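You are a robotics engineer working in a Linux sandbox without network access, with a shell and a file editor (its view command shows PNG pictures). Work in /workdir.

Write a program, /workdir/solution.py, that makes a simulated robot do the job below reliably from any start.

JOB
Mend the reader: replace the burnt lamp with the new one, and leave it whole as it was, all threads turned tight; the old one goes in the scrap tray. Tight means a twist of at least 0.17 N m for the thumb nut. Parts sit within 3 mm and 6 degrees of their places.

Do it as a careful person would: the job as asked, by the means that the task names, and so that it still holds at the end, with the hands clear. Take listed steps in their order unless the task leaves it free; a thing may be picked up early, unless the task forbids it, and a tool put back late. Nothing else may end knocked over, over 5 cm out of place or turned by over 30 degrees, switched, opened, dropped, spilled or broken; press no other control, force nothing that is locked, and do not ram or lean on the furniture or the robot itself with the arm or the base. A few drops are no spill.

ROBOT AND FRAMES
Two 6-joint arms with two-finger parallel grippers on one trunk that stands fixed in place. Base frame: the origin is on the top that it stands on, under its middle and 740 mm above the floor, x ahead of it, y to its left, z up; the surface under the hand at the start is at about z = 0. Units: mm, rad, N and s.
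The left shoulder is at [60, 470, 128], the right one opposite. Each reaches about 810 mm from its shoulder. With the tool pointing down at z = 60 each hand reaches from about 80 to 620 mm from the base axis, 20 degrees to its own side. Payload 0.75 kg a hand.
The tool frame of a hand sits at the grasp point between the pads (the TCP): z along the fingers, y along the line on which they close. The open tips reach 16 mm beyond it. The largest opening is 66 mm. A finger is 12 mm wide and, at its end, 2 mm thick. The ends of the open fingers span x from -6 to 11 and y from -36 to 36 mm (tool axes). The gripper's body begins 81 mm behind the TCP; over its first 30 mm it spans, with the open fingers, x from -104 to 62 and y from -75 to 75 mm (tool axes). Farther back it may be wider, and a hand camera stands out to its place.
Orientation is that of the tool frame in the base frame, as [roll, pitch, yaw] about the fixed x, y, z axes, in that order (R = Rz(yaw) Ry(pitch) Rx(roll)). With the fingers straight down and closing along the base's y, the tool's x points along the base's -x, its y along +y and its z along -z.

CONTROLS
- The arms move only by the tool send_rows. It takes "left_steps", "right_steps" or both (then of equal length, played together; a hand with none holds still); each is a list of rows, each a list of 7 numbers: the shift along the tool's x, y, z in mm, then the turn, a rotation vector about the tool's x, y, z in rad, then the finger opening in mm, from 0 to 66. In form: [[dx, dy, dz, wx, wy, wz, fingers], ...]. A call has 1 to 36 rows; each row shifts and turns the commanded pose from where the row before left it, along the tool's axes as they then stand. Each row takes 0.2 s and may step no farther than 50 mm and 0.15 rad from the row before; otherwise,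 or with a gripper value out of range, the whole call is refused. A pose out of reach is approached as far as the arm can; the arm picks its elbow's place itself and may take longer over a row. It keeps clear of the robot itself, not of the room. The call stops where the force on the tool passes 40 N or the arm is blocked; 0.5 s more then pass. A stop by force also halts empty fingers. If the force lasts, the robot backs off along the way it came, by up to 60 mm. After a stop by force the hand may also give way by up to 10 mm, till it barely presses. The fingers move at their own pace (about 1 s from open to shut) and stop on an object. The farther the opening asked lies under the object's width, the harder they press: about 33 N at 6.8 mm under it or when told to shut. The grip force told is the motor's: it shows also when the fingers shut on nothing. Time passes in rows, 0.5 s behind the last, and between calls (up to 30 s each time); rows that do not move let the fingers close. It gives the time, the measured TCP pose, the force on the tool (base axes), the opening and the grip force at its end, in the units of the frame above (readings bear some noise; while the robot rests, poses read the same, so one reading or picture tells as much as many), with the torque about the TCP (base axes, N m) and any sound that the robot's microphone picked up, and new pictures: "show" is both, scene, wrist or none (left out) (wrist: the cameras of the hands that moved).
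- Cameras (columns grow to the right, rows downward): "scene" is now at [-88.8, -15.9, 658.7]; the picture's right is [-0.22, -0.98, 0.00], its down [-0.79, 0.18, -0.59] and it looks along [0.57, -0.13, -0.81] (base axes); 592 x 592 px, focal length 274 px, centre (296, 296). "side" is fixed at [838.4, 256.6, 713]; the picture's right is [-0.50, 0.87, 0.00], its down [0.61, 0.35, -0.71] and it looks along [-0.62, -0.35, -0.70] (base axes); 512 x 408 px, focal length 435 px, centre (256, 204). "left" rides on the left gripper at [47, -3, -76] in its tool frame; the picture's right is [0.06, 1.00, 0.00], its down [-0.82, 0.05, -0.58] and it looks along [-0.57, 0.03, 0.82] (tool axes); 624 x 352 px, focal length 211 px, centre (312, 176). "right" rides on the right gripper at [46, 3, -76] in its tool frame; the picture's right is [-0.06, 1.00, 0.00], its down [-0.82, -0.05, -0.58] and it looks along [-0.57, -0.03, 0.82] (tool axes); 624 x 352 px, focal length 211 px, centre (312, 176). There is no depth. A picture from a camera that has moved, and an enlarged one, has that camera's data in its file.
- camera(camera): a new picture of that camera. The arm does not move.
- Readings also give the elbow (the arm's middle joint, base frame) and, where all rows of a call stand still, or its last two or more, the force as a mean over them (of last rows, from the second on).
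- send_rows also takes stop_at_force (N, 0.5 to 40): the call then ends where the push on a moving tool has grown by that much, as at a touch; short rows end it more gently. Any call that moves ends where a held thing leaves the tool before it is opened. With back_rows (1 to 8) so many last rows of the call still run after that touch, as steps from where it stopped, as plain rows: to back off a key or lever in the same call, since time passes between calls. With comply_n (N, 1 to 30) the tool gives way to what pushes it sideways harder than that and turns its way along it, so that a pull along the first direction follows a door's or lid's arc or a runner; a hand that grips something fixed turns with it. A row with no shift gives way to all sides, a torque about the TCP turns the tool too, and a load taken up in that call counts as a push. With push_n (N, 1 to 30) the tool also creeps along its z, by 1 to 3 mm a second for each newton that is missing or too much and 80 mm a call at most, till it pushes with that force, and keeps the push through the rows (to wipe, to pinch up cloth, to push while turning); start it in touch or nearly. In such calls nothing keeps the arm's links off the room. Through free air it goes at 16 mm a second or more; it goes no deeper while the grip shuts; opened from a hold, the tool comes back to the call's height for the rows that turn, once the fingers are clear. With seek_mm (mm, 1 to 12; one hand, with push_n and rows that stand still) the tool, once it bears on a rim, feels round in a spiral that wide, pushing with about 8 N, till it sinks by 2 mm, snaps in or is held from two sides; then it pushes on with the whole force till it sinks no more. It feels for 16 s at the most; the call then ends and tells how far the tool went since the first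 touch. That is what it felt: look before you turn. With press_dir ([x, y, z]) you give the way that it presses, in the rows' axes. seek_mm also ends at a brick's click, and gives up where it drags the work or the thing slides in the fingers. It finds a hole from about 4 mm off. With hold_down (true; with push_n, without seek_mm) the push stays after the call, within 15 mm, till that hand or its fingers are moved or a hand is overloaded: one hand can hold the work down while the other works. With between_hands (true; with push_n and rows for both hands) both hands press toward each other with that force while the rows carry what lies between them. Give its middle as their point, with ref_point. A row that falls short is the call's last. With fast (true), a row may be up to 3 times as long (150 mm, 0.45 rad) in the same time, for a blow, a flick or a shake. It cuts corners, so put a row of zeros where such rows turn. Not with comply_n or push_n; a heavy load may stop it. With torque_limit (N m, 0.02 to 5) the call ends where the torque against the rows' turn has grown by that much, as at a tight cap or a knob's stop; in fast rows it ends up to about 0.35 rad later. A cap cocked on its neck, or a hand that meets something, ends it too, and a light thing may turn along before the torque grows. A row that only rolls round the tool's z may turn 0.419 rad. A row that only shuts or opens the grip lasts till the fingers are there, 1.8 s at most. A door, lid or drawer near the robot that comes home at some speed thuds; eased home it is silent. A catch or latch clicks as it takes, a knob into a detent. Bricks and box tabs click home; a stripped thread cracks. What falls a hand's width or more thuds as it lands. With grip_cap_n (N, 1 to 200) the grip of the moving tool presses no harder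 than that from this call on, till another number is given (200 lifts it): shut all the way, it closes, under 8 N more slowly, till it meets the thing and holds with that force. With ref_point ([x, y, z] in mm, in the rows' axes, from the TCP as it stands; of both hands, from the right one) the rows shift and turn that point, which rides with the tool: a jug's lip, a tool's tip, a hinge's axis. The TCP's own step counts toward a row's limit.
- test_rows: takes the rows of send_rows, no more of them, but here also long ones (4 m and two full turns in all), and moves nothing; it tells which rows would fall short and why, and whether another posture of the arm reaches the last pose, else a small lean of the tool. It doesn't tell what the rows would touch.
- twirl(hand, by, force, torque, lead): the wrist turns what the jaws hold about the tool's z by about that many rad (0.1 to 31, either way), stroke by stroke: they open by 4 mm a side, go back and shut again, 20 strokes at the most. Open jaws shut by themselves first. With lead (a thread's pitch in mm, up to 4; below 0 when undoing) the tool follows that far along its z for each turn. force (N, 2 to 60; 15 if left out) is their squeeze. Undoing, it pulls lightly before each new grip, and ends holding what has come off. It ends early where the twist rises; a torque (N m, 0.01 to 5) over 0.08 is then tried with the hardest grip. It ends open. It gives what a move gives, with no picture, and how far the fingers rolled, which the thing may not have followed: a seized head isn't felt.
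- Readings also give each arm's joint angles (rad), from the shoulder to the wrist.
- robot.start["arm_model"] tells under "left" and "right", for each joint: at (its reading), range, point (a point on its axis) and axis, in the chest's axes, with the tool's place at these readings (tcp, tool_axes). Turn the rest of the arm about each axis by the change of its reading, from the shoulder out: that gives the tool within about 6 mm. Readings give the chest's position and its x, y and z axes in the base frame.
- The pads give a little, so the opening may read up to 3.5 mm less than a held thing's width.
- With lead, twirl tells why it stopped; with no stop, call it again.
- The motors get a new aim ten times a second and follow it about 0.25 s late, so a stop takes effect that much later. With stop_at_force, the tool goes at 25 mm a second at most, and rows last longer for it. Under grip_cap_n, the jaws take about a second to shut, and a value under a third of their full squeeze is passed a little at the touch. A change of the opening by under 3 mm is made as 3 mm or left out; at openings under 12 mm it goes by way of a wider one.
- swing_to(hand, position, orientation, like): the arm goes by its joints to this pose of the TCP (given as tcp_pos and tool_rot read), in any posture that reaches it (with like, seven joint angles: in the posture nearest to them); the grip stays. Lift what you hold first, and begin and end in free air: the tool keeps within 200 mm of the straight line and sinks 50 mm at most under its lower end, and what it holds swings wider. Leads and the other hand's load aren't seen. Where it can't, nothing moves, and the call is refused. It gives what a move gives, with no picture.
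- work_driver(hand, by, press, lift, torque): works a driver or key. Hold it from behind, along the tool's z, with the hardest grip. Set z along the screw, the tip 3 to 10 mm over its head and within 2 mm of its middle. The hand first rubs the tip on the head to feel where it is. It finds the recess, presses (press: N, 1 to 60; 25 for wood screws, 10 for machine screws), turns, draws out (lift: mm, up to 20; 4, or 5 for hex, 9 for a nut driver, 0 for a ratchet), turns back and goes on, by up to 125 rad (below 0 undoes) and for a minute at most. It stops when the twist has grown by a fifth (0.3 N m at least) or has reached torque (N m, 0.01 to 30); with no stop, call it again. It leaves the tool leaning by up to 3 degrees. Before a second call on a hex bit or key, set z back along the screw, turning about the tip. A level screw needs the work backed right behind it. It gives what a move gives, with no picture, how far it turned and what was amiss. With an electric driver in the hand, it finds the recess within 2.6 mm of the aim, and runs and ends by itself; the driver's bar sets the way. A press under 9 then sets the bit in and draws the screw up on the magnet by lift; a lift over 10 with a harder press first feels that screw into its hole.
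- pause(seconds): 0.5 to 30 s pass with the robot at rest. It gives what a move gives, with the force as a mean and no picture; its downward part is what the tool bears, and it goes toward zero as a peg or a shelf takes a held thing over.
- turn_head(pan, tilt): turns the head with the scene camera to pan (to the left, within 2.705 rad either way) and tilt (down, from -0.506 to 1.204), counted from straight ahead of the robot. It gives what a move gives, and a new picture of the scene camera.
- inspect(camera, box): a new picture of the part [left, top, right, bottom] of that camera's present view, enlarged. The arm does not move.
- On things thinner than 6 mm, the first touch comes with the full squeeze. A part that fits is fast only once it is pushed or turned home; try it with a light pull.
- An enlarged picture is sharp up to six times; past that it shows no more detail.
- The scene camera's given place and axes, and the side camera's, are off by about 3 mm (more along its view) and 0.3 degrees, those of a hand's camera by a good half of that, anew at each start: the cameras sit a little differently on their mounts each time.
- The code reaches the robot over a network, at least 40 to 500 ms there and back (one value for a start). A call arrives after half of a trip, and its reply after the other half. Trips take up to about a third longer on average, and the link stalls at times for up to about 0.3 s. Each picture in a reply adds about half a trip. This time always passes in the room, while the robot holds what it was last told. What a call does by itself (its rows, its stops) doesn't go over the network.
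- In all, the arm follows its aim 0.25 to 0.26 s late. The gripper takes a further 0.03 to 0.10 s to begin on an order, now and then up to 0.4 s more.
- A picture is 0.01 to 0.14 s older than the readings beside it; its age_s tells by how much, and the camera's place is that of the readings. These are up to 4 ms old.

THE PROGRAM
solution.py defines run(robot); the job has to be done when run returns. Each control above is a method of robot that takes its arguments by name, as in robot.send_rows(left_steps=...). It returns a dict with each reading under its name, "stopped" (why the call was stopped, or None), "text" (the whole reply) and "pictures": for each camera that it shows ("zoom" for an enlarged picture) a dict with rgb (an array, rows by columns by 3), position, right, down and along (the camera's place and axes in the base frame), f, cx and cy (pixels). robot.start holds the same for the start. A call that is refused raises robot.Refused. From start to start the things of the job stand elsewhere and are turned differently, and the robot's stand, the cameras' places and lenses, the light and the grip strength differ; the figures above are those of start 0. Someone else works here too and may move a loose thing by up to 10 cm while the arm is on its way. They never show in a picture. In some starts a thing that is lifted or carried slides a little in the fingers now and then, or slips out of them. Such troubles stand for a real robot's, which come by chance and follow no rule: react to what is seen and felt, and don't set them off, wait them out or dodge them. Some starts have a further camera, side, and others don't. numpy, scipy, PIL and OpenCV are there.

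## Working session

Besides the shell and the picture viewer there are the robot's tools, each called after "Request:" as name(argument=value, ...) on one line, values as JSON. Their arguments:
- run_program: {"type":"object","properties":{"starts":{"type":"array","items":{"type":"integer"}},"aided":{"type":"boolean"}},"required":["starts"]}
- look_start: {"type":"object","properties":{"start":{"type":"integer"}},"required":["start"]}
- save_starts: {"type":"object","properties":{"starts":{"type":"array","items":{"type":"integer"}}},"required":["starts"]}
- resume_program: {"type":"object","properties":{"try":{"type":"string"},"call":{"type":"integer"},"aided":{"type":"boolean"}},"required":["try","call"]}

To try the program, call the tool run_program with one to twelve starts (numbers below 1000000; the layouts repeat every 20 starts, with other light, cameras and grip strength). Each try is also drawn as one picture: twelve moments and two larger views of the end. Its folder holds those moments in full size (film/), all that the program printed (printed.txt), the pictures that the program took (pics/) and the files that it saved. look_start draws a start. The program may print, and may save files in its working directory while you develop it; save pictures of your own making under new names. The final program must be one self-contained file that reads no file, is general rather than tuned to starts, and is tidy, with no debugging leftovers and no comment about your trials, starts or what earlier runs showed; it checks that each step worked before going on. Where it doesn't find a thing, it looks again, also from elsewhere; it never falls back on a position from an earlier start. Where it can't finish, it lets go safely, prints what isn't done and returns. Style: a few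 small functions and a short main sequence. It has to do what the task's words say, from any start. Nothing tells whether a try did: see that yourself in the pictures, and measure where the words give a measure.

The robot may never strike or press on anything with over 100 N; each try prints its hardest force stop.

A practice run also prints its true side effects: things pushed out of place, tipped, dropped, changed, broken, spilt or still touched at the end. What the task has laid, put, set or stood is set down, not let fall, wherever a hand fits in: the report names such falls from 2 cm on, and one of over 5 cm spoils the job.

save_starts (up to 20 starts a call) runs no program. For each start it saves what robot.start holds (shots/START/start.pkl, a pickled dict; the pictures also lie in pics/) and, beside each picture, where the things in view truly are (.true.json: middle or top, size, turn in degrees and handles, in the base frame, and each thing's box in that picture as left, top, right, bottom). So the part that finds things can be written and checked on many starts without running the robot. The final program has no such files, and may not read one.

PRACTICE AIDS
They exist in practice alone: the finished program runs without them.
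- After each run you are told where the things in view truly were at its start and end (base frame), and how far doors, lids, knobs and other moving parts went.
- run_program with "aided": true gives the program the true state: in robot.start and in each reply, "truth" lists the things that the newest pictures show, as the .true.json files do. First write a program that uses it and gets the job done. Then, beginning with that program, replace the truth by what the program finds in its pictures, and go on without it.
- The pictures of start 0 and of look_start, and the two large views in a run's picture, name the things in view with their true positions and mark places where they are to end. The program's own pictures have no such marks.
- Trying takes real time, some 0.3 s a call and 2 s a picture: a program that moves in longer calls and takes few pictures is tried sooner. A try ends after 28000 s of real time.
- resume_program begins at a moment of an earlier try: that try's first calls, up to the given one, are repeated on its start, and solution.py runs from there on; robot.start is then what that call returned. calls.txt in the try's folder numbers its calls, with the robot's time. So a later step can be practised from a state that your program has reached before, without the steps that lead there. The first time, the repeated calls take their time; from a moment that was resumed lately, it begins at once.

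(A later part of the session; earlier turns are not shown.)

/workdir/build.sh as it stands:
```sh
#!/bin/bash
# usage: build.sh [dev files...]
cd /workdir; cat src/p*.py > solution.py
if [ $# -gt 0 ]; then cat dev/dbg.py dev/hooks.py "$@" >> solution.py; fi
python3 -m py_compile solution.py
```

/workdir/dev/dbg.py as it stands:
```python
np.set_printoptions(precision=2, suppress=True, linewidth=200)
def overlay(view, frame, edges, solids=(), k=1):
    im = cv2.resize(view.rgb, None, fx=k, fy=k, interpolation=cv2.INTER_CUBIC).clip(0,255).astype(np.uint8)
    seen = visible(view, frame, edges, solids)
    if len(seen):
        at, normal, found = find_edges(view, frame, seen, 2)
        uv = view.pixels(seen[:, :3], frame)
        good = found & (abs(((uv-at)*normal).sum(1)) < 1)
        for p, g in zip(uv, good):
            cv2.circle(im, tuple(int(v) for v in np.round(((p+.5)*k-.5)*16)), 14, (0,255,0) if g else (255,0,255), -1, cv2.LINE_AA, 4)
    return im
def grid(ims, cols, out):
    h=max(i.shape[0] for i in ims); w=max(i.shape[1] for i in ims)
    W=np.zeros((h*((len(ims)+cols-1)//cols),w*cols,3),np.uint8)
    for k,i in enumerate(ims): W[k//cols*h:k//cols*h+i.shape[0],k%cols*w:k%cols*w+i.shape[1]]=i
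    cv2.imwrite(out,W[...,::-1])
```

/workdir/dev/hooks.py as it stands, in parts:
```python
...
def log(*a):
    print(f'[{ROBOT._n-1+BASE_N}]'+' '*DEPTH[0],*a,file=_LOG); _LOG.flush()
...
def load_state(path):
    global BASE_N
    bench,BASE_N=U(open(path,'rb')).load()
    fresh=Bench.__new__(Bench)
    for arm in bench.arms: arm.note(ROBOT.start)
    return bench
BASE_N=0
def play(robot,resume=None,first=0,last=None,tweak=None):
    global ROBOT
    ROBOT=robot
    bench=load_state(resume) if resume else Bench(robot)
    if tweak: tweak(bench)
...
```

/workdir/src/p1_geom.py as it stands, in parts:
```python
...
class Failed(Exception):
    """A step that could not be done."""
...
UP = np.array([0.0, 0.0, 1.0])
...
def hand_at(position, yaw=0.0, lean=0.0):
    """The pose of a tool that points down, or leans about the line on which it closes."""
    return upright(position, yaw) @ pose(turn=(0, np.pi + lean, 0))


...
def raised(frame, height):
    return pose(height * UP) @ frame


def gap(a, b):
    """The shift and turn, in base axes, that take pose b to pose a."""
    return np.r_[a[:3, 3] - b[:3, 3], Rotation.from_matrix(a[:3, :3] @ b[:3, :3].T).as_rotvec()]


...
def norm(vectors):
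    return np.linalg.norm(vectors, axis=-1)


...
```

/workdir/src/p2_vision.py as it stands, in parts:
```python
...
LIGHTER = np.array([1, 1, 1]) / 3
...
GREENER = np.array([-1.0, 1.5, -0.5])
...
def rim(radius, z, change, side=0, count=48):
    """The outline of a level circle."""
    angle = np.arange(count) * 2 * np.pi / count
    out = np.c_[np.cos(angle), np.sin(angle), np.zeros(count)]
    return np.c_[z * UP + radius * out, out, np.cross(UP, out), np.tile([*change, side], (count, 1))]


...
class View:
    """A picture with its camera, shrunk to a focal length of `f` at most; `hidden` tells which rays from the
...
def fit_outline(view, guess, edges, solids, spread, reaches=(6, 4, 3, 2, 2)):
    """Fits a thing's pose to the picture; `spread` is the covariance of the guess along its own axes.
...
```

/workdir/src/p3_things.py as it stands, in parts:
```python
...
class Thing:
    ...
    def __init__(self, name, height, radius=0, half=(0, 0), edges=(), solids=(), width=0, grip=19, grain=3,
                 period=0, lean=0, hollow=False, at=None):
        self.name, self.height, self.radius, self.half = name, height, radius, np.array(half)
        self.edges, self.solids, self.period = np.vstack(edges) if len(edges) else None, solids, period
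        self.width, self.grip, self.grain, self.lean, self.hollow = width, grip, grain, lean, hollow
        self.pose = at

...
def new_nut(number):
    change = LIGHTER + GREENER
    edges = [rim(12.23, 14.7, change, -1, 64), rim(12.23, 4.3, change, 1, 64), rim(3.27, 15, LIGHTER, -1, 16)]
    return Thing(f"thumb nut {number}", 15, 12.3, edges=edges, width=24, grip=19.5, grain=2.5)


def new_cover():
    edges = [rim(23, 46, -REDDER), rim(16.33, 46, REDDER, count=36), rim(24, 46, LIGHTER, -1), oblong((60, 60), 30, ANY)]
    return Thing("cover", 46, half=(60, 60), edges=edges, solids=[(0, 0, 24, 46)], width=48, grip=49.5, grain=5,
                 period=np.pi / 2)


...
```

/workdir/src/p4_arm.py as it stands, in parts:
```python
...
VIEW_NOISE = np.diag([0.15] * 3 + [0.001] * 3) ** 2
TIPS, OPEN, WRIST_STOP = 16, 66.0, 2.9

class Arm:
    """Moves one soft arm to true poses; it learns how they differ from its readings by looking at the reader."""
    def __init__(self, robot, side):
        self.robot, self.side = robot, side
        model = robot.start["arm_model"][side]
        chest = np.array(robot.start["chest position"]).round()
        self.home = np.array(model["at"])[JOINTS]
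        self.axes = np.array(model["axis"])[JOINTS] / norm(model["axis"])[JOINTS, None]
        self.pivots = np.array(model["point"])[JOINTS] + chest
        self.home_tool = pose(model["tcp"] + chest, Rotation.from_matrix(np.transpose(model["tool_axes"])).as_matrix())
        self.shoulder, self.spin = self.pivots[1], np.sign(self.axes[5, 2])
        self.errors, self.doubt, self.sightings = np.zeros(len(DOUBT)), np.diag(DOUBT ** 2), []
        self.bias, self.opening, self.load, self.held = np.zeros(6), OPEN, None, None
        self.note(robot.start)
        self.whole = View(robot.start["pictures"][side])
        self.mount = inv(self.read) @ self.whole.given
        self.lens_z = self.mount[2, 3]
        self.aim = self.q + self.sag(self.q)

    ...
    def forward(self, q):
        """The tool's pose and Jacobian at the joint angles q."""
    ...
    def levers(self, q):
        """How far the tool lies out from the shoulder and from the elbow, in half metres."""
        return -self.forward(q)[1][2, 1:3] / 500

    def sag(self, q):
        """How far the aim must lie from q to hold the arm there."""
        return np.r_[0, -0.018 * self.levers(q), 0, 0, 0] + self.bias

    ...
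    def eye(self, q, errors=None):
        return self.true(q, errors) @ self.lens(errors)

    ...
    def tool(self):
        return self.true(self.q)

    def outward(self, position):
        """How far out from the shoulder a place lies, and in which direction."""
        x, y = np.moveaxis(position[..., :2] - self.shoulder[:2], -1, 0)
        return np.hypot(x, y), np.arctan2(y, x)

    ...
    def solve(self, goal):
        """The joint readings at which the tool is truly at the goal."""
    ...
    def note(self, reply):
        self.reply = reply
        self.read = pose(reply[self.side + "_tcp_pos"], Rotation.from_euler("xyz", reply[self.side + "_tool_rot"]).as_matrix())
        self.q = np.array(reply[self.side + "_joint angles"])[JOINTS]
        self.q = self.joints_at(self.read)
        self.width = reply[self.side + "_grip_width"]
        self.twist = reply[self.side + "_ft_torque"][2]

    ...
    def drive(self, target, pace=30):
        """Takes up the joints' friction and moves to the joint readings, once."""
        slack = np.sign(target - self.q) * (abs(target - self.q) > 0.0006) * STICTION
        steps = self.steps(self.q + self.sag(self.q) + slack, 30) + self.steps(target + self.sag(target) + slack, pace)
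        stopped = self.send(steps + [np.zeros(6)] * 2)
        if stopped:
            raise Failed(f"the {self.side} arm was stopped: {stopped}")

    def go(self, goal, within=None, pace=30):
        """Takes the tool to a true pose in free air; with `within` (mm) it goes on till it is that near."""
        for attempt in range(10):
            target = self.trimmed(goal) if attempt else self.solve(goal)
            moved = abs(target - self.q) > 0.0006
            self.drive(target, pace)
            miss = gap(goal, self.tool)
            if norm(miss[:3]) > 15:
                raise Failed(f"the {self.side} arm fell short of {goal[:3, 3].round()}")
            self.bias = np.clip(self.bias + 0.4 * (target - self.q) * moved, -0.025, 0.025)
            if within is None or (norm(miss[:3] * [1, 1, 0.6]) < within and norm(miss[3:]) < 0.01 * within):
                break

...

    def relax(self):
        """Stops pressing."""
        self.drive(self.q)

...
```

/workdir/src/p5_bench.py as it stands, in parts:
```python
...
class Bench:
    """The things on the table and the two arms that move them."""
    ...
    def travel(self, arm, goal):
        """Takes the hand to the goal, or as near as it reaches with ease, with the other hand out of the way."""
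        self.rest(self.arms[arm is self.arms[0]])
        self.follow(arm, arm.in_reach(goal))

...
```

View /workdir/pics/m.png

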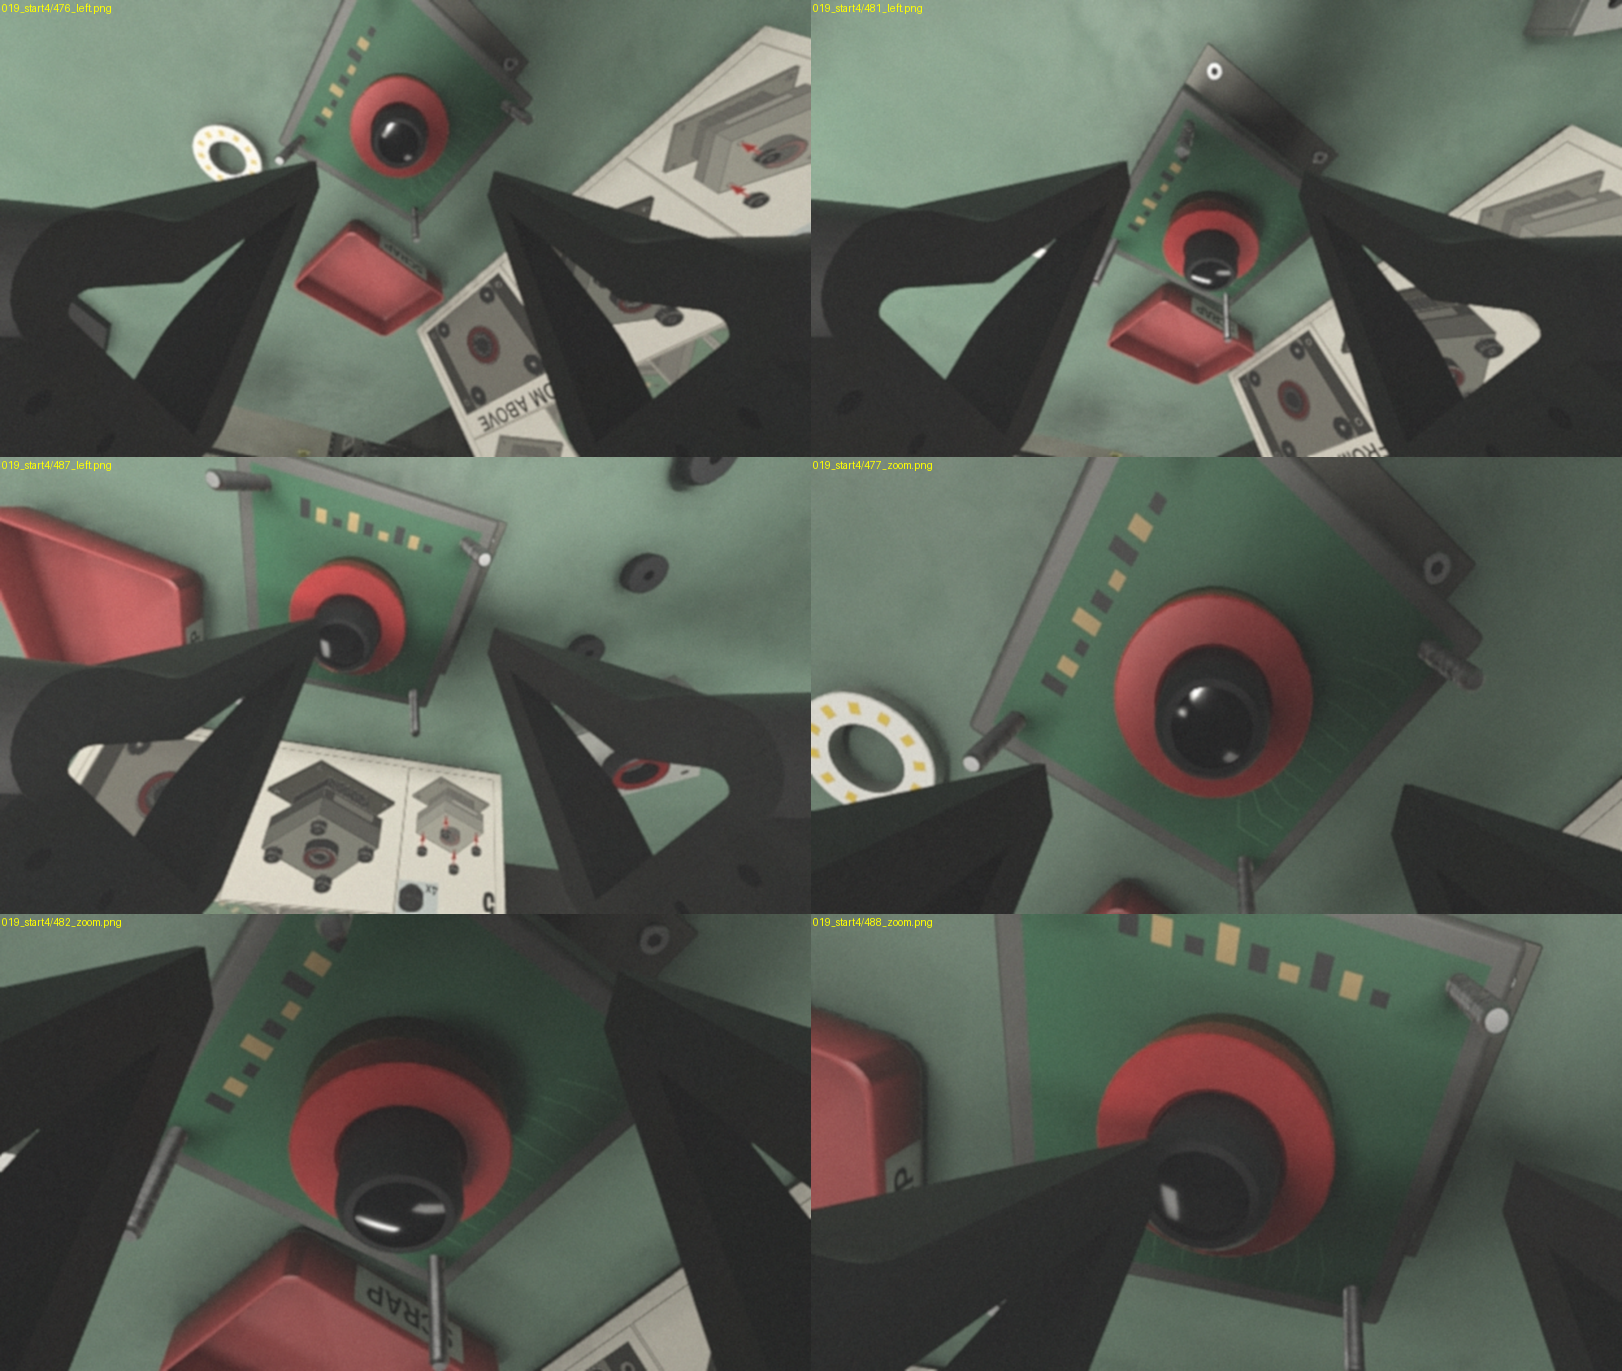

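```bash
cd /workdir && sed -n '/===== 2/,/===== 3/p' runs/019_start4/log.txt | cut -c1-175 | head -32; sed -n '/===== 5/,$p' runs/019_start4/log.txt | cut -c1-175 | head -16;  sed -n 76,80p runs/019_start0/calls.txt | cut -c1-250
```

```text
[137] ===== 2 take off the thumb nut 2
[139] go left [329.3 232.6 136. ] yaw -60.3 tilt [ 0.4 -0.8] None calls 1 miss [-1.   0.9  0.2] [-0.1 -0.1 -0. ] t=299.3
[140] go left [368.5  12.1 136. ] yaw -56.0 tilt [-0.  0.] None calls 1 miss [-1.3 -2.3 -0.5] [0.3 0.1 0.1] t=302.4
[142] go left [373.    5.5 124. ] yaw -56.0 tilt [-0.  0.] 1.5 calls 2 miss [ 0.5  0.  -1.5] [0.1 0.2 0.1] t=305.8
[152] go left [373.    5.5 107.5] yaw -56.0 tilt [-0.  0.] 1.5 calls 10 miss [-1.1  0.1 -0.2] [ 0.   0.4 -0.2] t=322.6
[163] go left [373.    5.5 107.5] yaw 136.6 tilt [ 0. -0.] 1.2 calls 9 miss [-0.3 -0.1 -0.3] [-0.1  0.1  0.2] t=341.6
[164] t=343.1 grip left [373.2   4.2 108.1] yaw 136.5 tilt [-0.3  0.2] F [10.7, -16.1, 2.1] T [0.22, 0.05, 0.03] w 23.3 32.3 
[169] go left [373.    5.5 108.4] yaw 136.6 tilt [ 0. -0.] 1.2 calls 2 miss [0.  0.4 0.3] [ 0.3 -0.   0.2] t=355.7
[170] t=357.2 grip left [372.4   5.5 108. ] yaw 136.5 tilt [0.3 0.1] F [-11.9, 13.9, 0.3] T [-0.13, -0.16, -0.06] w 23.3 33.1 
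[183] go left [373.    5.5 109.3] yaw 136.6 tilt [ 0. -0.] 1.2 calls 10 miss [-0.4 -0.7  0.8] [-0.4  0.  -0.1] t=383.3
[184] t=385.0 grip left [372.2   5.4 109.5] yaw 136.5 tilt [-0.  -0.4] F [-7.7, 11.0, -2.5] T [-0.2, -0.19, -0.06] w 23.3 33.1 
[189] go left [373.    5.5 110.3] yaw 136.3 tilt [ 0. -0.] 1.2 calls 2 miss [0.7 0.1 0.4] [-0.4 -0.1  0. ] t=397.8
[190] t=399.3 grip left [373.3   4.5 106.6] yaw 136.3 tilt [-0.1 -0.1] F [8.3, -14.2, 6.3] T [0.18, 0.04, 0.06] w 23.3 33.2 
[195] go left [373.    5.5 111.2] yaw 136.7 tilt [ 0. -0.] 1.2 calls 2 miss [0.3 0.1 1.4] [-0.1  0.1  0.3] t=411.9
[196] t=413.4 grip left [373.1   4.7 110.3] yaw 136.5 tilt [-0.3  0.2] F [12.1, -17.2, 2.3] T [0.17, 0.0, -0.07] w 23.3 33.2 
[200] go left [373.    5.5 112.1] yaw 137.0 tilt [ 0. -0.] 1.2 calls 1 miss [ 0.8 -0.3 -1.3] [-0.1  0.1  0.4] t=424.3
[201] t=425.8 grip left [372.1   5.8 113.4] yaw 136.7 tilt [0.1 0. ] F [-3.1, 3.8, 0.1] T [0.12, -0.33, -0.02] w 23.5 33.4 
[214] go left [373.    5.5 113. ] yaw 136.9 tilt [ 0. -0.] 1.2 calls 10 miss [ 0.8 -1.8  5.1] [-0.5 -0.4 -0. ] t=452.0
[215] t=453.6 grip left [371.1   6.4 107.8] yaw 136.7 tilt [ 0.3 -0.5] F [0.2, -1.5, 0.1] T [-0.02, 0.11, -0.02] w 23.3 32.5 
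[228] go left [373.    5.5 113.5] yaw -56.6 tilt [-0.  0.] 1.2 calls 10 miss [ 0.9 -1.4  0.1] [-0.4 -0.4  0.1] t=478.3
[229] t=479.8 grip left [372.2   6.1 113.6] yaw -56.7 tilt [ 0.2 -0.3] F [5.7, -9.8, 0.6] T [0.07, 0.08, -0.03] w 23.8 33.1 
[231] go left [372.2   6.1 126.6] yaw -56.7 tilt [ 0.2 -0.3] None calls 1 miss [ 1.2 -1.6  1.2] [-0.3 -0.3 -0.1] t=484.0
[231] > put_down _ left [270. 230.   0.] yaw -0.0 tilt [0. 0.] 
[232]  go left [367.   13.6 141.4] yaw -56.7 tilt [ 0.5 -0.6] None calls 1 miss [ 1.  -1.6  7.4] [-0.8 -0.6  0.1] t=485.8
[233]  go left [268.1 232.  141.4] yaw -57.0 tilt [ 0.5 -0.6] None calls 1 miss [ 1.7  4.6 -0.1] [-0.7 -0.3  0.4] t=488.9
[234]  go left [268.1 232.   44.6] yaw -57.0 tilt [ 0.5 -0.6] None calls 1 miss [0.6 3.  0.8] [-0.3 -0.4  0. ] t=491.1
[235]  fit share 0.82 score 0.77 [-2.9  0.1 21.3] yaw -57.0 tilt [-0.8  0.1] pic 235
[235]  load thumb nut 2 0.8222222222222222 held [-2.93  0.05 21.31] change [ 0.01 -0.48  1.79] [-0.  0. -0.]
[236]  go left [268.6 232.2  33.3] yaw -57.0 tilt [ 0.5 -0.6] 3 calls 1 miss [-1.2  1.4  0.1] [ 0.  -0.2 -0. ] t=493.6
[243]  t=506.8 lowered -1.8 calls 7 left [268.7 232.6  19.6] yaw -57.1 tilt [ 0.6 -0.8] F [-0.9, -0.2, 14.8] T [0.09, 0.04, -0.03] w 23.8 33.2 
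[246]  go left [269.1 232.6  59.7] yaw -57.1 tilt [ 0.5 -0.7] None calls 1 miss [ 1.4 -2.1  1.8] [-0.1 -0.1 -0. ] t=512.0
[247]   fit share 0.61 score 0.70 [269.9 232.2  -1.7] yaw -0.1 tilt [ 0.2 -0.1] pic 247
[393] ===== 5 take off the cover
[393] > park _ cover 
[393]  > pick _ left cover [-0.   0.  49.5] yaw -60.0 tilt [-0.  0.] 
[395]   go left [207.8 222.3 167.5] yaw -63.7 tilt [ 0.5 -0.4] None calls 1 miss [ 2.6 -2.8 -2. ] [ 0.1  0.2 -1.1] t=824.8
[396]   go left [325.8  52.2 167.5] yaw -59.7 tilt [-0.  0.] None calls 1 miss [-7.2 -3.8 -0.2] [-0.2  0.2 -0.3] t=827.7
[397]   go left [325.8  52.2 167.5] yaw -59.7 tilt [-0.  0.] None calls 1 miss [-5.9 -1.9 -0.7] [ 0.3 -0.1 -0.9] t=829.4
[398]    fit share 0.94 score 0.87 [325.9  52.   58.4] yaw 0.3 tilt [-0.2 -0. ] pic 398
[398]   look cover [325.9  52.   58.4] yaw 0.3 tilt [0. 0.]
[401]   go left [325.9  52.  128.4] yaw -59.7 tilt [-0.  0.] 1.5 calls 3 miss [-0.9 -0.7  1.2] [ 0.1  0.1 -0.2] t=835.3
[402]    fit share 0.90 score 0.80 [325.7  52.1  58.5] yaw 0.3 tilt [-0.1  0.1] pic 402
[402]   look cover [325.7  52.1  58.5] yaw 0.3 tilt [0. 0.]
[406]   go left [325.7  52.1 108. ] yaw -59.7 tilt [-0.  0.] 1 calls 4 miss [ 0.5 -0.3 -0.5] [-0.3 -0.1  0. ] t=842.6
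[407]   t=844.6 grip left [325.9  52.2 107.2] yaw -59.7 tilt [-0.1 -0.2] F [1.0, -1.4, 2.1] T [0.07, -0.03, -0.05] w 49.4 33.1 
[408]   go left [325.9  52.2 157.8] yaw -59.7 tilt [-0.1 -0.2] None calls 1 miss [ 1.2 -1.6  8.9] [-0.8 -0.4 -0.1] t=847.9
[408]  > put_down _ left [420. 330.   0.] yaw 45.0 tilt [0. 0.] 
[409]   go left [324.6  53.8 172.8] yaw -59.7 tilt [ 0.3 -1. ] None calls 1 miss [ 0.2 -0.5  1.3] [-0. -0. -0.] t=849.7
76 148.6 s send_rows
77 149.9 s send_rows
78 153.7 s send_rows
79 155.0 s send_rows
80 158.7 s send_rows
```

```bash
cd /workdir && cat > dev/t3.py <<'EOF'
import pickle,glob,time,re
src=''.join(open(f).read() for f in sorted(glob.glob('src/p[1-4]*.py')))
exec(src); exec(open('dev/dbg.py').read())
def load(f):
    d,rgb,guess,seen=pickle.load(open(f,'rb')); v=View.__new__(View); v.__dict__.update(d); v.rgb=rgb.astype(np.float32); v.hidden=None; return v,guess,seen
def fingers(v,w):
    def hid(rays):
        lens,half=v.camera,w/2; rays=rays@lens[:3,:3].T
        to_tips = (TIPS - lens[2, 3]) / np.maximum(rays[..., 2], 1e-3)
        x = lens[0, 3] + rays[..., 0] * to_tips
        y = lens[1, 3] + rays[..., 1] * np.minimum(to_tips, (lens[0, 3] + 14) / np.maximum(-rays[..., 0], 1e-3))
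        return (abs(y) > half - 2) & (x < 9 - 0.12 * (abs(y) - half))
    v.hidden=hid
if __name__=='__main__':
  H=[];T=[]
  for s in (0,2,4):
    for l in open(f'runs/019_start{s}/log.txt'):
        m=re.match(r'\[(\d+)\] +load thumb.*held \[(.*?)\] change \[(.*?)\]',l)
        if m:
            v,g,seen=load(f'runs/019_start{s}/fit_{int(m[1]):04d}.pkl'); fingers(v,23.9)
            H.append((v,seen,np.array(m[2].split(),float)-np.array(m[3].split(),float)))
        m=re.match(r'\[(\d+)\] +look thumb',l)
        if m: T.append(load(f'runs/019_start{s}/fit_{int(m[1]):04d}.pkl'))
  ch=LIGHTER+GREENER
  for r,zt,zb in ((12.23,14.7,4.3),(12.1,14.7,4.3),(12.0,14.7,4.3),(12.1,15,4),(12.0,15,4),(11.9,15,4),(12.1,14.3,4.7),(12.23,14.3,4.7)):
    E=np.vstack([rim(r,zt,ch,-1,64),rim(r,zb,ch,1,64),rim(3.27,15,LIGHTER,-1,16)])
    a=[];b=[]
    for v,seen,prior in H:
        p,_,sh=fit_outline(v,seen,E,(),np.diag([3,3,3,.002,.002,1e-4])**2,(4,3,2,2)); a.append(np.r_[p[:3,3]-prior,sh])
    for v,g,seen in T:
        p,_,sh=fit_outline(v,seen,E,(),np.diag([5,5,4,.002,.002,1e-4])**2,(4,3,2,2)); b.append([p[2,3],sh])
    print(r,zt,zb,np.mean(a,0),np.std(a,0),np.mean(b,0),np.std(b,0))
EOF
python3 dev/t3.py
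```

```text
12.23 14.7 4.3 [-0.88 -0.22  1.39  0.85] [0.69 0.43 0.32 0.05] [-0.86  0.7 ] [1.1  0.09]
12.1 14.7 4.3 [-0.49 -0.25  0.68  0.85] [0.68 0.41 0.33 0.05] [0.24 0.7 ] [1.1  0.09]
12.0 14.7 4.3 [-0.17 -0.28  0.1   0.85] [0.68 0.41 0.32 0.05] [1.17 0.69] [1.08 0.09]
12.1 15 4 [-0.84 -0.22  1.43  0.86] [0.71 0.43 0.39 0.06] [-0.35  0.68] [1.   0.08]
12.0 15 4 [-0.53 -0.25  0.88  0.85] [0.73 0.43 0.38 0.06] [0.46 0.67] [1.01 0.07]
11.9 15 4 [-0.22 -0.27  0.31  0.86] [0.73 0.42 0.37 0.06] [1.33 0.67] [1.03 0.08]
12.1 14.3 4.7 [ 0.06 -0.28 -0.41  0.86] [0.68 0.4  0.29 0.06] [1.25 0.72] [1.04 0.1 ]
12.23 14.3 4.7 [-0.35 -0.25  0.32  0.86] [0.66 0.41 0.29 0.07] [0.14 0.73] [1.05 0.1 ]
```

```bash
cd /workdir && cat > dev/r.py <<'EOF'
def run(robot):
    global ROBOT
    ROBOT=robot
    b=load_state('/workdir/runs/019_start4/state_2.pkl'); arm=b.arms[0]; nut=b.nuts[1]
    _d=Arm.drive
    def d(self,target,pace=30):
        q0=self.q; _d(self,target,pace); log('  q',self.q[1:4].round(3),'want',((target-q0)*1000).round(1),'err',((target-self.q)*1000).round(1),'bias',(self.bias*1000).round(0))
    Arm.drive=d
    arm.fingers(38)
    above = hand_at(nut.position + (nut.height + TIPS + 5) * UP, arm.outward(nut.position)[1])
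    b.travel(arm, raised(above, 12))
    for h in (0,-12,-8,-14,-10):
        arm.go(raised(above,h),1.0)
EOF
./build.sh dev/r.py
```

```text
(no output)
```

Request:
resume_program(try="019_start4", call=137)

```text
start 4: the program ran to its end; ended at 380 s after 49 calls; force stops 0; side effects: none; picture: runs/020_start4/film.png
truly, at the start (base frame, mm): new lamp middle [231.0, -73.0, 6.0], turned 88.0 degrees; reader cover middle [330.0, 50.0, 81.0], turned -90.0 degrees; thumb nut middle [283.0, 97.0, 95.0], turned -90.0 degrees; thumb nut middle [377.0, 97.0, 95.0], turned -90.0 degrees; thumb nut middle [283.0, 3.0, 95.0], turned -90.0 degrees; thumb nut middle [377.0, 3.0, 95.0], turned -90.0 degrees; scrap top [413.0, -128.0, 4.0], turned 172.0 degrees; scrap tray middle [413.0, -128.0, 15.0], turned 172.0 degrees; leaflet middle [608.0, 32.0, 133.0], turned -88.0 degrees
truly, at the end (base frame, mm): new lamp middle [231.0, -73.0, 6.0], turned 88.0 degrees; reader cover middle [330.0, 50.0, 81.0], turned -90.0 degrees; thumb nut middle [336.0, 230.0, 8.0], turned 60.0 degrees; thumb nut middle [377.0, 97.0, 95.0], turned -90.0 degrees; thumb nut middle [283.0, 3.0, 95.0], turned -90.0 degrees; thumb nut middle [377.0, 3.0, 95.0], turned -90.0 degrees; scrap top [413.0, -128.0, 4.0], turned 172.0 degrees; scrap tray middle [413.0, -128.0, 15.0], turned 172.0 degrees; leaflet middle [608.0, 32.0, 133.0], turned -88.0 degrees
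```

```bash
cd /workdir && cut -c1-170 runs/020_start4/log.txt; python3 - <<'EOF'
import pickle,numpy as np
np.set_printoptions(precision=3,suppress=True)
s=pickle.load(open('shots/4/start.pkl','rb')); m=s['arm_model']['left']
for k in m: print(k,np.array(m[k]).tolist())
EOF
```

```text
[139]    q [ 0.08  1.78 -0.01] want [  -0.   -97.4 -139.5    0.7  236.4   -1.9] err [-0.8 -4.5  4.   0.6 -1.8 -1. ] bias [ -2.  -3. -10.   1.   6.  -7.]
[139] go left [329.5 232.5 136. ] yaw -60.3 tilt [ 0.4 -0.8] None calls 1 miss [-0.5  0.7  0.5] [-0.1 -0.1 -0. ] t=299.3
[140]    q [0.82 0.59 0.  ] want [  254.4   752.5 -1213.9     7.5   445.    326.9] err [  5.8   9.6 -14.5  -2.    8.    9.2] bias [-2. -4. -8.  1.  5. -8.]
[140] go left [368.5  12.1 136. ] yaw -56.0 tilt [-0.  0.] None calls 1 miss [-1.9 -2.2 -1. ] [0.2 0.  0.2] t=302.4
[141]    q [0.83 0.58 0.  ] want [  5.8   9.6 -14.5  -2.    8.    9.2] err [ 5.6  7.3 -9.5 -2.   5.9  9. ] bias [  0.  -1. -14.   0.   8.  -4.]
[141] go left [368.5  12.1 136. ] yaw -56.0 tilt [-0.  0.] None calls 1 miss [-2.1 -1.8 -1.3] [0.2 0.  0.2] t=304.1
[142]    q [ 0.88  0.53 -0.  ] want [  5.8  64.8 -78.1  -2.   17.    9.2] err [  0.3  14.5 -29.4   1.1  14.9  -4.8] bias [  2.   2. -18.  -0.  11.  -1.]
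[143]    q [ 0.89  0.51 -0.  ] want [  0.7  14.7 -29.7   0.   15.1  -4.8] err [ 0.6  1.6 -6.8 -0.3 -3.5 -4.9] bias [  2.   8. -25.  -0.  17.  -2.]
[144]    q [ 0.89  0.51 -0.  ] want [  0.5   4.2 -11.7   0.    0.   -4.9] err [  0.1   3.6 -14.3   0.1   5.9  -3.4] bias [  3.   9. -25.  -0.  15.  -4.]
[145]    q [ 0.89  0.5  -0.  ] want [ 0.1 -0.6 -6.1  0.   0.   0. ] err [-0.2  0.5  2.4  2.  -8.2  0.1] bias [  3.  10. -25.  -0.  15.  -6.]
[146]    q [ 0.89  0.53 -0.  ] want [ 0.5  2.2 -0.9  0.  -5.8  0. ] err [  0.2   3.5 -22.7   0.1  15.9   1.6] bias [  3.  11. -24.  -0.  15.  -6.]
[147]    q [ 0.89  0.53 -0.  ] want [  0.2   3.5 -22.7   0.   15.9   0. ] err [  0.6   4.2 -31.6  -0.3  13.4   1.5] bias [  3.  12. -25.  -0.  22.  -6.]
[148]    q [ 0.9  0.5 -0. ] want [  0.5   4.2 -31.6   0.   13.4   0. ] err [  0.6  -6.   -1.3  -0.2 -15.    0.1] bias [  3.  14. -25.  -0.  25.  -6.]
[149]    q [ 0.9   0.51 -0.  ] want [  0.5  -6.   -1.4   0.  -15.    0. ] err [ 0.2 -2.6 -9.2  0.6  8.1  0.7] bias [  3.  11. -25.  -0.  19.  -6.]
[150]    q [ 0.89  0.5  -0.  ] want [ 0.5 -2.7 -9.1  0.   8.   0. ] err [  0.3  -2.3   4.6  -0.4 -16.1  -1.1] bias [  3.  10. -25.  -0.  22.  -6.]
[151]    q [ 0.89  0.5  -0.  ] want [  0.2  -2.3   4.6   0.  -16.1   0. ] err [ 0.  -1.4  3.   0.4 -4.2 -0.1] bias [  3.   9. -23.  -0.  16.  -6.]
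[151] go left [373.    5.5 124. ] yaw -56.0 tilt [-0.  0.] 1.0 calls 10 miss [ 0.2 -0.4 -0.1] [-0.2  0.1 -0. ] t=321.0
[152]    q [ 0.88  0.59 -0.  ] want [ -0.9 -19.5  78.    3.  -61.1  -0.5] err [ -1.   -7.7 -11.2   0.5   3.9   0.7] bias [  3.   9. -22.  -0.  14.  -6.]
[153]    q [ 0.87  0.59 -0.  ] want [ -0.8  -7.6 -11.5   0.    4.    0. ] err [ -0.7   4.2 -13.5   0.5  10.4   0.3] bias [  2.   6. -25.   0.  16.  -6.]
[154]    q [ 0.87  0.59 -0.  ] want [ -0.5   4.2 -13.6   0.   10.4   0. ] err [ -0.6   5.4 -14.7  -0.3   1.   -0.1] bias [  2.   7. -25.   0.  20.  -6.]
[155]    q [ 0.87  0.59 -0.  ] want [ -0.7   4.7 -13.4   0.    0.    0. ] err [ -0.5   4.8 -16.3   0.2   4.4   0.2] bias [  2.   9. -25.   0.  20.  -6.]
[156]    q [ 0.89  0.57 -0.  ] want [ -0.5   5.5 -17.6   0.    5.5   0. ] err [  0.  -10.6  10.   -0.2 -13.2   0.5] bias [  2.  11. -25.   0.  20.  -6.]
[157]    q [ 0.88  0.58 -0.  ] want [ -0.1 -10.6  10.    0.  -13.2   0. ] err [-0.9 -9.3 -7.7  1.8  1.8 -0.6] bias [  2.   7. -21.   0.  15.  -6.]
[158]    q [ 0.88  0.57 -0.  ] want [ -0.2 -10.5  -5.4   0.    0.    0. ] err [ -0.1 -11.2  10.8   0.3  -6.5   0.1] bias [  2.   3. -24.   0.  16.  -6.]
[159]    q [ 0.87  0.59 -0.  ] want [ -0.  -10.    8.5   0.   -4.7   0. ] err [  0.2   2.6 -15.2   0.1   7.5   0.2] bias [  2.  -1. -20.   0.  16.  -6.]
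[160]    q [ 0.87  0.56 -0.  ] want [  0.2   2.6 -15.2   0.    7.5   0. ] err [  0.1  -0.5  17.1   0.1 -18.3   0. ] bias [  2.  -0. -25.   0.  19.  -6.]
[161]    q [ 0.87  0.57 -0.  ] want [  0.2  -0.5  17.1   0.  -18.3   0. ] err [-0.1 -0.5  4.8 -0.1 -7.5 -0.4] bias [  2.  -0. -18.   0.  11.  -6.]
[161] go left [373.    5.5 112. ] yaw -56.0 tilt [-0.  0.] 1.0 calls 10 miss [ 0.5 -0.6 -1.2] [-0.2  0.   0.1] t=337.9
[162]    q [ 0.87  0.57 -0.  ] want [ -1.2   4.4 -17.9   3.   10.3   0.8] err [ -1.    5.1 -14.7   0.   15.2  -1.3] bias [  2.  -0. -16.   0.   8.  -6.]
[163]    q [0.88 0.55 0.  ] want [ -1.    5.1 -14.7   0.   15.2   0. ] err [-0.5  3.8  0.9 -0.1 -3.2  0.5] bias [  1.   2. -22.   0.  14.  -6.]
[164]    q [0.88 0.55 0.  ] want [-0.6  6.  -3.4  0.   0.   0. ] err [-0.7  3.1 -0.6 -0.  -0.4 -0.1] bias [  1.   3. -22.   0.  13.  -6.]
[165]    q [0.88 0.55 0.  ] want [-0.7  3.4 -1.1 -0.   0.   0. ] err [-0.4  4.1 -2.4 -0.8  5.5  0.2] bias [  1.   5. -22.   0.  13.  -6.]
[166]    q [0.88 0.56 0.  ] want [-0.6  0.3  4.8  0.   0.   0. ] err [-0.1  0.2 -7.7 -0.3  3.5  0.5] bias [  1.   6. -23.   0.  13.  -6.]
[167]    q [0.88 0.56 0.  ] want [ -0.2   1.5 -10.1   0.    5.4   0. ] err [-0.3  1.2 -2.4 -0.  -2.1 -0.1] bias [  1.   6. -25.   0.  13.  -6.]
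[167] go left [373.    5.5 116. ] yaw -56.0 tilt [-0.  0.] 1.0 calls 6 miss [ 0.6 -0.6  0. ] [-0.1 -0.2 -0. ] t=348.0
[168]    q [ 0.87  0.6  -0.  ] want [  0.2  -5.8  31.1  -1.2 -28.5  -0.4] err [ -0.4  -1.6 -15.6   0.9  15.5  -0.6] bias [  1.   7. -25.   0.  12.  -6.]
[169]    q [ 0.87  0.59 -0.  ] want [ -0.   -1.6 -15.6   0.   15.5   0. ] err [-0.  -2.2 -3.8 -0.2 -2.   0. ] bias [  1.   6. -25.   1.  19.  -6.]
[170]    q [ 0.87  0.59 -0.  ] want [-0.1 -0.8 -6.4  0.   0.   0. ] err [-0.2  0.1 -6.  -0.  -1.9 -0.1] bias [  1.   5. -25.   1.  18.  -6.]
[171]    q [ 0.87  0.59 -0.  ] want [-0.2  1.4 -8.5  0.   0.   0. ] err [ -0.2   1.6 -11.2   0.3   7.7   0. ] bias [  1.   5. -25.   1.  18.  -6.]
[172]    q [ 0.87  0.59 -0.  ] want [-0.1 -3.6 -1.3  0.   0.   0. ] err [-0.1 -2.7 -1.6  0.1  1.1  0. ] bias [  1.   6. -25.   1.  18.  -6.]
[173]    q [ 0.87  0.58 -0.  ] want [-0.1 -0.2 -6.4  0.   4.8  0. ] err [  0.5  -0.5   4.8  -0.2 -12.8   0.5] bias [  1.   5. -25.   1.  18.  -6.]
[174]    q [ 0.87  0.6  -0.  ] want [  0.4  -0.5   4.8   0.  -12.8   0. ] err [  0.1   0.3 -13.1  -0.2  -0.9  -0.3] bias [  1.   5. -23.   1.  13.  -6.]
[175]    q [0.87 0.61 0.  ] want [  0.1   0.9 -14.2   0.    0.    0. ] err [ -0.1   2.  -18.8  -1.9  10.3  -0.4] bias [  1.   5. -25.   1.  12.  -6.]
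[176]    q [0.87 0.6  0.  ] want [ -0.8   1.4 -17.7   0.    9.4   0. ] err [ -0.7   1.5 -17.2   0.1  11.    0.1] bias [  1.   5. -25.   1.  12.  -6.]
[177]    q [0.87 0.62 0.  ] want [ -0.6   1.5 -17.2   0.   11.    0. ] err [ -0.4   5.  -28.3   0.   23.9   0.3] bias [  1.   6. -25.   1.  17.  -6.]
[177] go left [373.    5.5 110. ] yaw -56.0 tilt [-0.  0.] 1.0 calls 10 miss [0.1 0.2 5.6] [ 0.1 -0.  -0. ] t=365.0
[178]    q [0.87 0.59 0.  ] want [  0.    9.4 -50.   -1.2  41.3  -0.4] err [  0.5   7.6 -22.8  -0.5  -1.6   0.1] bias [  1.   8. -25.   1.  25.  -6.]
[179]    q [0.87 0.58 0.  ] want [  0.3   8.7 -24.9  -0.    0.    0. ] err [  0.3   3.5 -13.8   0.1  -4.2   0. ] bias [  1.  11. -25.   0.  24.  -6.]
[180]    q [ 0.88  0.58 -0.  ] want [  0.3   2.5 -11.8   0.   -5.7   0. ] err [ -0.    0.7 -11.    3.   -4.8   0.1] bias [  1.  12. -25.   0.  24.  -6.]
[181]    q [ 0.89  0.56 -0.  ] want [  1.    0.7 -11.    0.   -4.8   0. ] err [  1.   -9.4   4.2   0.  -10.1   0. ] bias [  1.  13. -25.   0.  22.  -6.]
[182]    q [ 0.88  0.58 -0.01] want [  1.   -9.4   4.2   0.  -10.1   0. ] err [ -0.4  -6.7 -11.2   1.9   2.6   0.8] bias [  1.   9. -23.   0.  18.  -6.]
[183]    q [0.88 0.57 0.  ] want [-1.3 -8.4 -7.8  4.4  0.   0. ] err [-1.2 -8.5 -4.  -2.7 -3.6 -0.9] bias [  1.   6. -25.   0.  19.  -6.]
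[184]    q [0.88 0.57 0.  ] want [-2.2 -6.  -8.7  0.   0.   0. ] err [-1.5  0.5 -8.8  1.5  2.1  0.8] bias [  0.   3. -25.  -1.  19.  -6.]
[185]    q [ 0.87  0.59 -0.  ] want [-1.  -0.9 -6.  -0.   0.   0. ] err [ -1.    8.9 -20.8   1.3  10.5   0.2] bias [ -0.   3. -25.  -1.  19.  -6.]
[186]    q [ 0.88  0.56 -0.  ] want [ -0.5   9.7 -22.2   0.   11.5   0. ] err [-0.2 -1.3  0.7  2.9 -3.9  0.8] bias [ -1.   7. -25.  -1.  19.  -6.]
[186] go left [373.    5.5 114. ] yaw -56.0 tilt [-0.  0.] 1.0 calls 9 miss [ 0.  -0.8  0.5] [-0.3 -0.   0.1] t=380.2
at [0.88104, 0.17069, 0.0, 1.26467, 0.00035, 1.72945, 0.87668]
range [[-3.05433, 3.05433], [-1.81514, 1.22173], [0.0, 0.0], [0.03491, 3.10669], [-3.05433, 3.05433], [-1.8326, 2.19911], [-3.05433, 3.05433]]
point [[60.0, 470.0, -48.0], [60.0, 470.0, 0.0], [60.0, 470.0, 0.0], [129.8, 385.4, 285.6], [255.9, 232.5, 312.6], [318.9, 156.1, 326.1], [317.3, 158.0, 221.3]]
axis [[0.0, 0.0, -1.0], [0.7714, 0.6363, 0.0], [0.0, 0.0, 0.0], [0.7714, 0.6363, 0.0], [-0.6305, 0.7644, -0.135], [0.7715, 0.6363, -0.0003], [0.0151, -0.0178, 0.9997]]
slides [False, False, False, False, False, False, False]
tcp [316.0, 159.6, 126.4]
tool_axes [[-0.9999, 0.0035, 0.0144], [0.0037, 0.9998, 0.0177], [-0.0143, 0.0178, -0.9997]]
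```

```bash
cd /workdir && python3 - <<'EOF'
p=open('src/p4_arm.py').read()
p=p.replace("self.bias, self.opening, self.load, self.held = np.zeros(6), OPEN, None, None","self.opening, self.load, self.held = OPEN, None, None")
p=p.replace("return np.r_[0, -0.018 * self.levers(q), 0, 0, 0] + self.bias","return np.r_[0, -(0.018 + (self.load.sag if self.load else 0)) * self.levers(q), 0, 0, 0]")
a=p.index("    def go(self"); b=p.index("    def relax")
p=p[:a]+'''    def go(self, goal, within=np.inf, pace=30):
        """Takes the tool to a true pose in free air; with `within` (mm) it goes on till it is that near."""
        miss = gap(goal, self.tool)
        for _ in range(10):
            target = self.trimmed(miss) if norm(miss * WEIGHT) < 4 else self.solve(goal)
            moved = abs(target - self.q) > 0.0006
            self.drive(target, pace)
            miss = gap(goal, self.tool)
            if norm(miss[:3]) > 20:
                raise Failed(f"the {self.side} arm fell short of {goal[:3, 3].round()}")
            self.aim = self.aim - 0.4 * (target - self.q) * moved
            if norm(miss[:3] * [1, 1, 0.6]) < within and norm(miss[3:]) < 0.01 * within:
                break

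    def trimmed(self, miss):
        """Joint readings that make up for a small miss with little motion."""
        jacobian = self.forward(self.q)[1] * WEIGHT[:, None]
        return self.q + np.linalg.solve(jacobian.T @ jacobian + 30 ** 2 * np.eye(6), jacobian.T @ (miss * WEIGHT))

    def lower(self, goal, beyond):
        """Sinks to the goal, and at most `beyond` mm past it, till the tool bears on something.
        Gives how far above the goal that was."""
        for height in np.arange(self.tool[2, 3] - goal[2, 3] - 2.3, -beyond - 2.3, -2.3):
            before = self.tool[2, 3]
            self.drive(self.solve(raised(goal, height)), pace=2)
            if before - self.tool[2, 3] < 0.6 and self.tool[2, 3] - goal[2, 3] - height > 4:
                break
        return self.tool[2, 3] - goal[2, 3]

'''+p[b:]
p=p.replace("TIPS, OPEN, WRIST_STOP =","WEIGHT = np.array([1, 1, 1, 100, 100, 100])\nTIPS, OPEN, WRIST_STOP =")
open('src/p4_arm.py','w').write(p)
p=open('src/p3_things.py').read()
p=p.replace("rim(12.23, 14.7, change, -1, 64), rim(12.23, 4.3, change, 1, 64)","rim(12.2, 14.3, change, -1, 64), rim(12.2, 4.7, change, 1, 64)")
p=p.replace("period=0, lean=0, hollow=False, at=None):","period=0, sag=0, lean=0, hollow=False, at=None):").replace("self.pose = at","self.sag, self.pose = sag, at")
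p=p.replace("grain=5,\n                 period=np.pi / 2)","grain=5,\n                 period=np.pi / 2, sag=0.012)")
open('src/p3_things.py','w').write(p)
p=open('dev/hooks.py').read()
p=p.replace("""    for arm in bench.arms: arm.note(ROBOT.start)
""","""    for arm in bench.arms:
        arm.note(ROBOT.start)
        if hasattr(arm,'bias'): arm.aim=arm.aim-arm.bias; del arm.bias
    proto={t.name:t for t in Bench.__dict__['_fresh'](bench)} if False else {}
    for t in bench.things:
        if not hasattr(t,'sag'): t.sag=0
""").replace("""    proto={t.name:t for t in Bench.__dict__['_fresh'](bench)} if False else {}
""","").replace("    fresh=Bench.__new__(Bench)\n","")
open('dev/hooks.py','w').write(p)
EOF
cat > dev/r.py <<'EOF'
def run(robot):
    global ROBOT
    ROBOT=robot
    b=load_state('/workdir/runs/019_start4/state_2.pkl'); arm=b.arms[0]
    _d=Arm.drive
    def d(self,target,pace=30):
        q0=self.q; _d(self,target,pace); log('  q',self.q[1:4].round(3),'want',((target-q0)*1000).round(1),'err',((target-self.q)*1000).round(1))
    Arm.drive=d
    arm.fingers(38)
    for nut in b.nuts[1:3]:
        above = hand_at(nut.position + (nut.height + TIPS + 5) * UP, arm.outward(nut.position)[1])
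        b.travel(arm, raised(above, 12))
        for h in (0,-12,-8,-14,-10,-2,-13,0):
            arm.go(raised(above,h),0.8)
EOF
./build.sh dev/r.py
```

```text
(no output)
```

Request:
resume_program(try="019_start4", call=137)

```text
start 4: the program ran to its end; ended at 435 s after 81 calls; force stops 0; side effects: none; picture: runs/021_start4/film.png
truly, at the start (base frame, mm): new lamp middle [231.0, -73.0, 6.0], turned 88.0 degrees; reader cover middle [330.0, 50.0, 81.0], turned -90.0 degrees; thumb nut middle [283.0, 97.0, 95.0], turned -90.0 degrees; thumb nut middle [377.0, 97.0, 95.0], turned -90.0 degrees; thumb nut middle [283.0, 3.0, 95.0], turned -90.0 degrees; thumb nut middle [377.0, 3.0, 95.0], turned -90.0 degrees; scrap top [413.0, -128.0, 4.0], turned 172.0 degrees; scrap tray middle [413.0, -128.0, 15.0], turned 172.0 degrees; leaflet middle [608.0, 32.0, 133.0], turned -88.0 degrees
truly, at the end (base frame, mm): new lamp middle [231.0, -73.0, 6.0], turned 88.0 degrees; reader cover middle [330.0, 50.0, 81.0], turned -90.0 degrees; thumb nut middle [336.0, 230.0, 8.0], turned 60.0 degrees; thumb nut middle [377.0, 97.0, 95.0], turned -90.0 degrees; thumb nut middle [283.0, 3.0, 95.0], turned -90.0 degrees; thumb nut middle [377.0, 3.0, 95.0], turned -90.0 degrees; scrap top [413.0, -128.0, 4.0], turned 172.0 degrees; leaflet middle [608.0, 32.0, 133.0], turned -88.0 degrees; scrap tray middle [413.0, -128.0, 15.0], turned 172.0 degrees
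```

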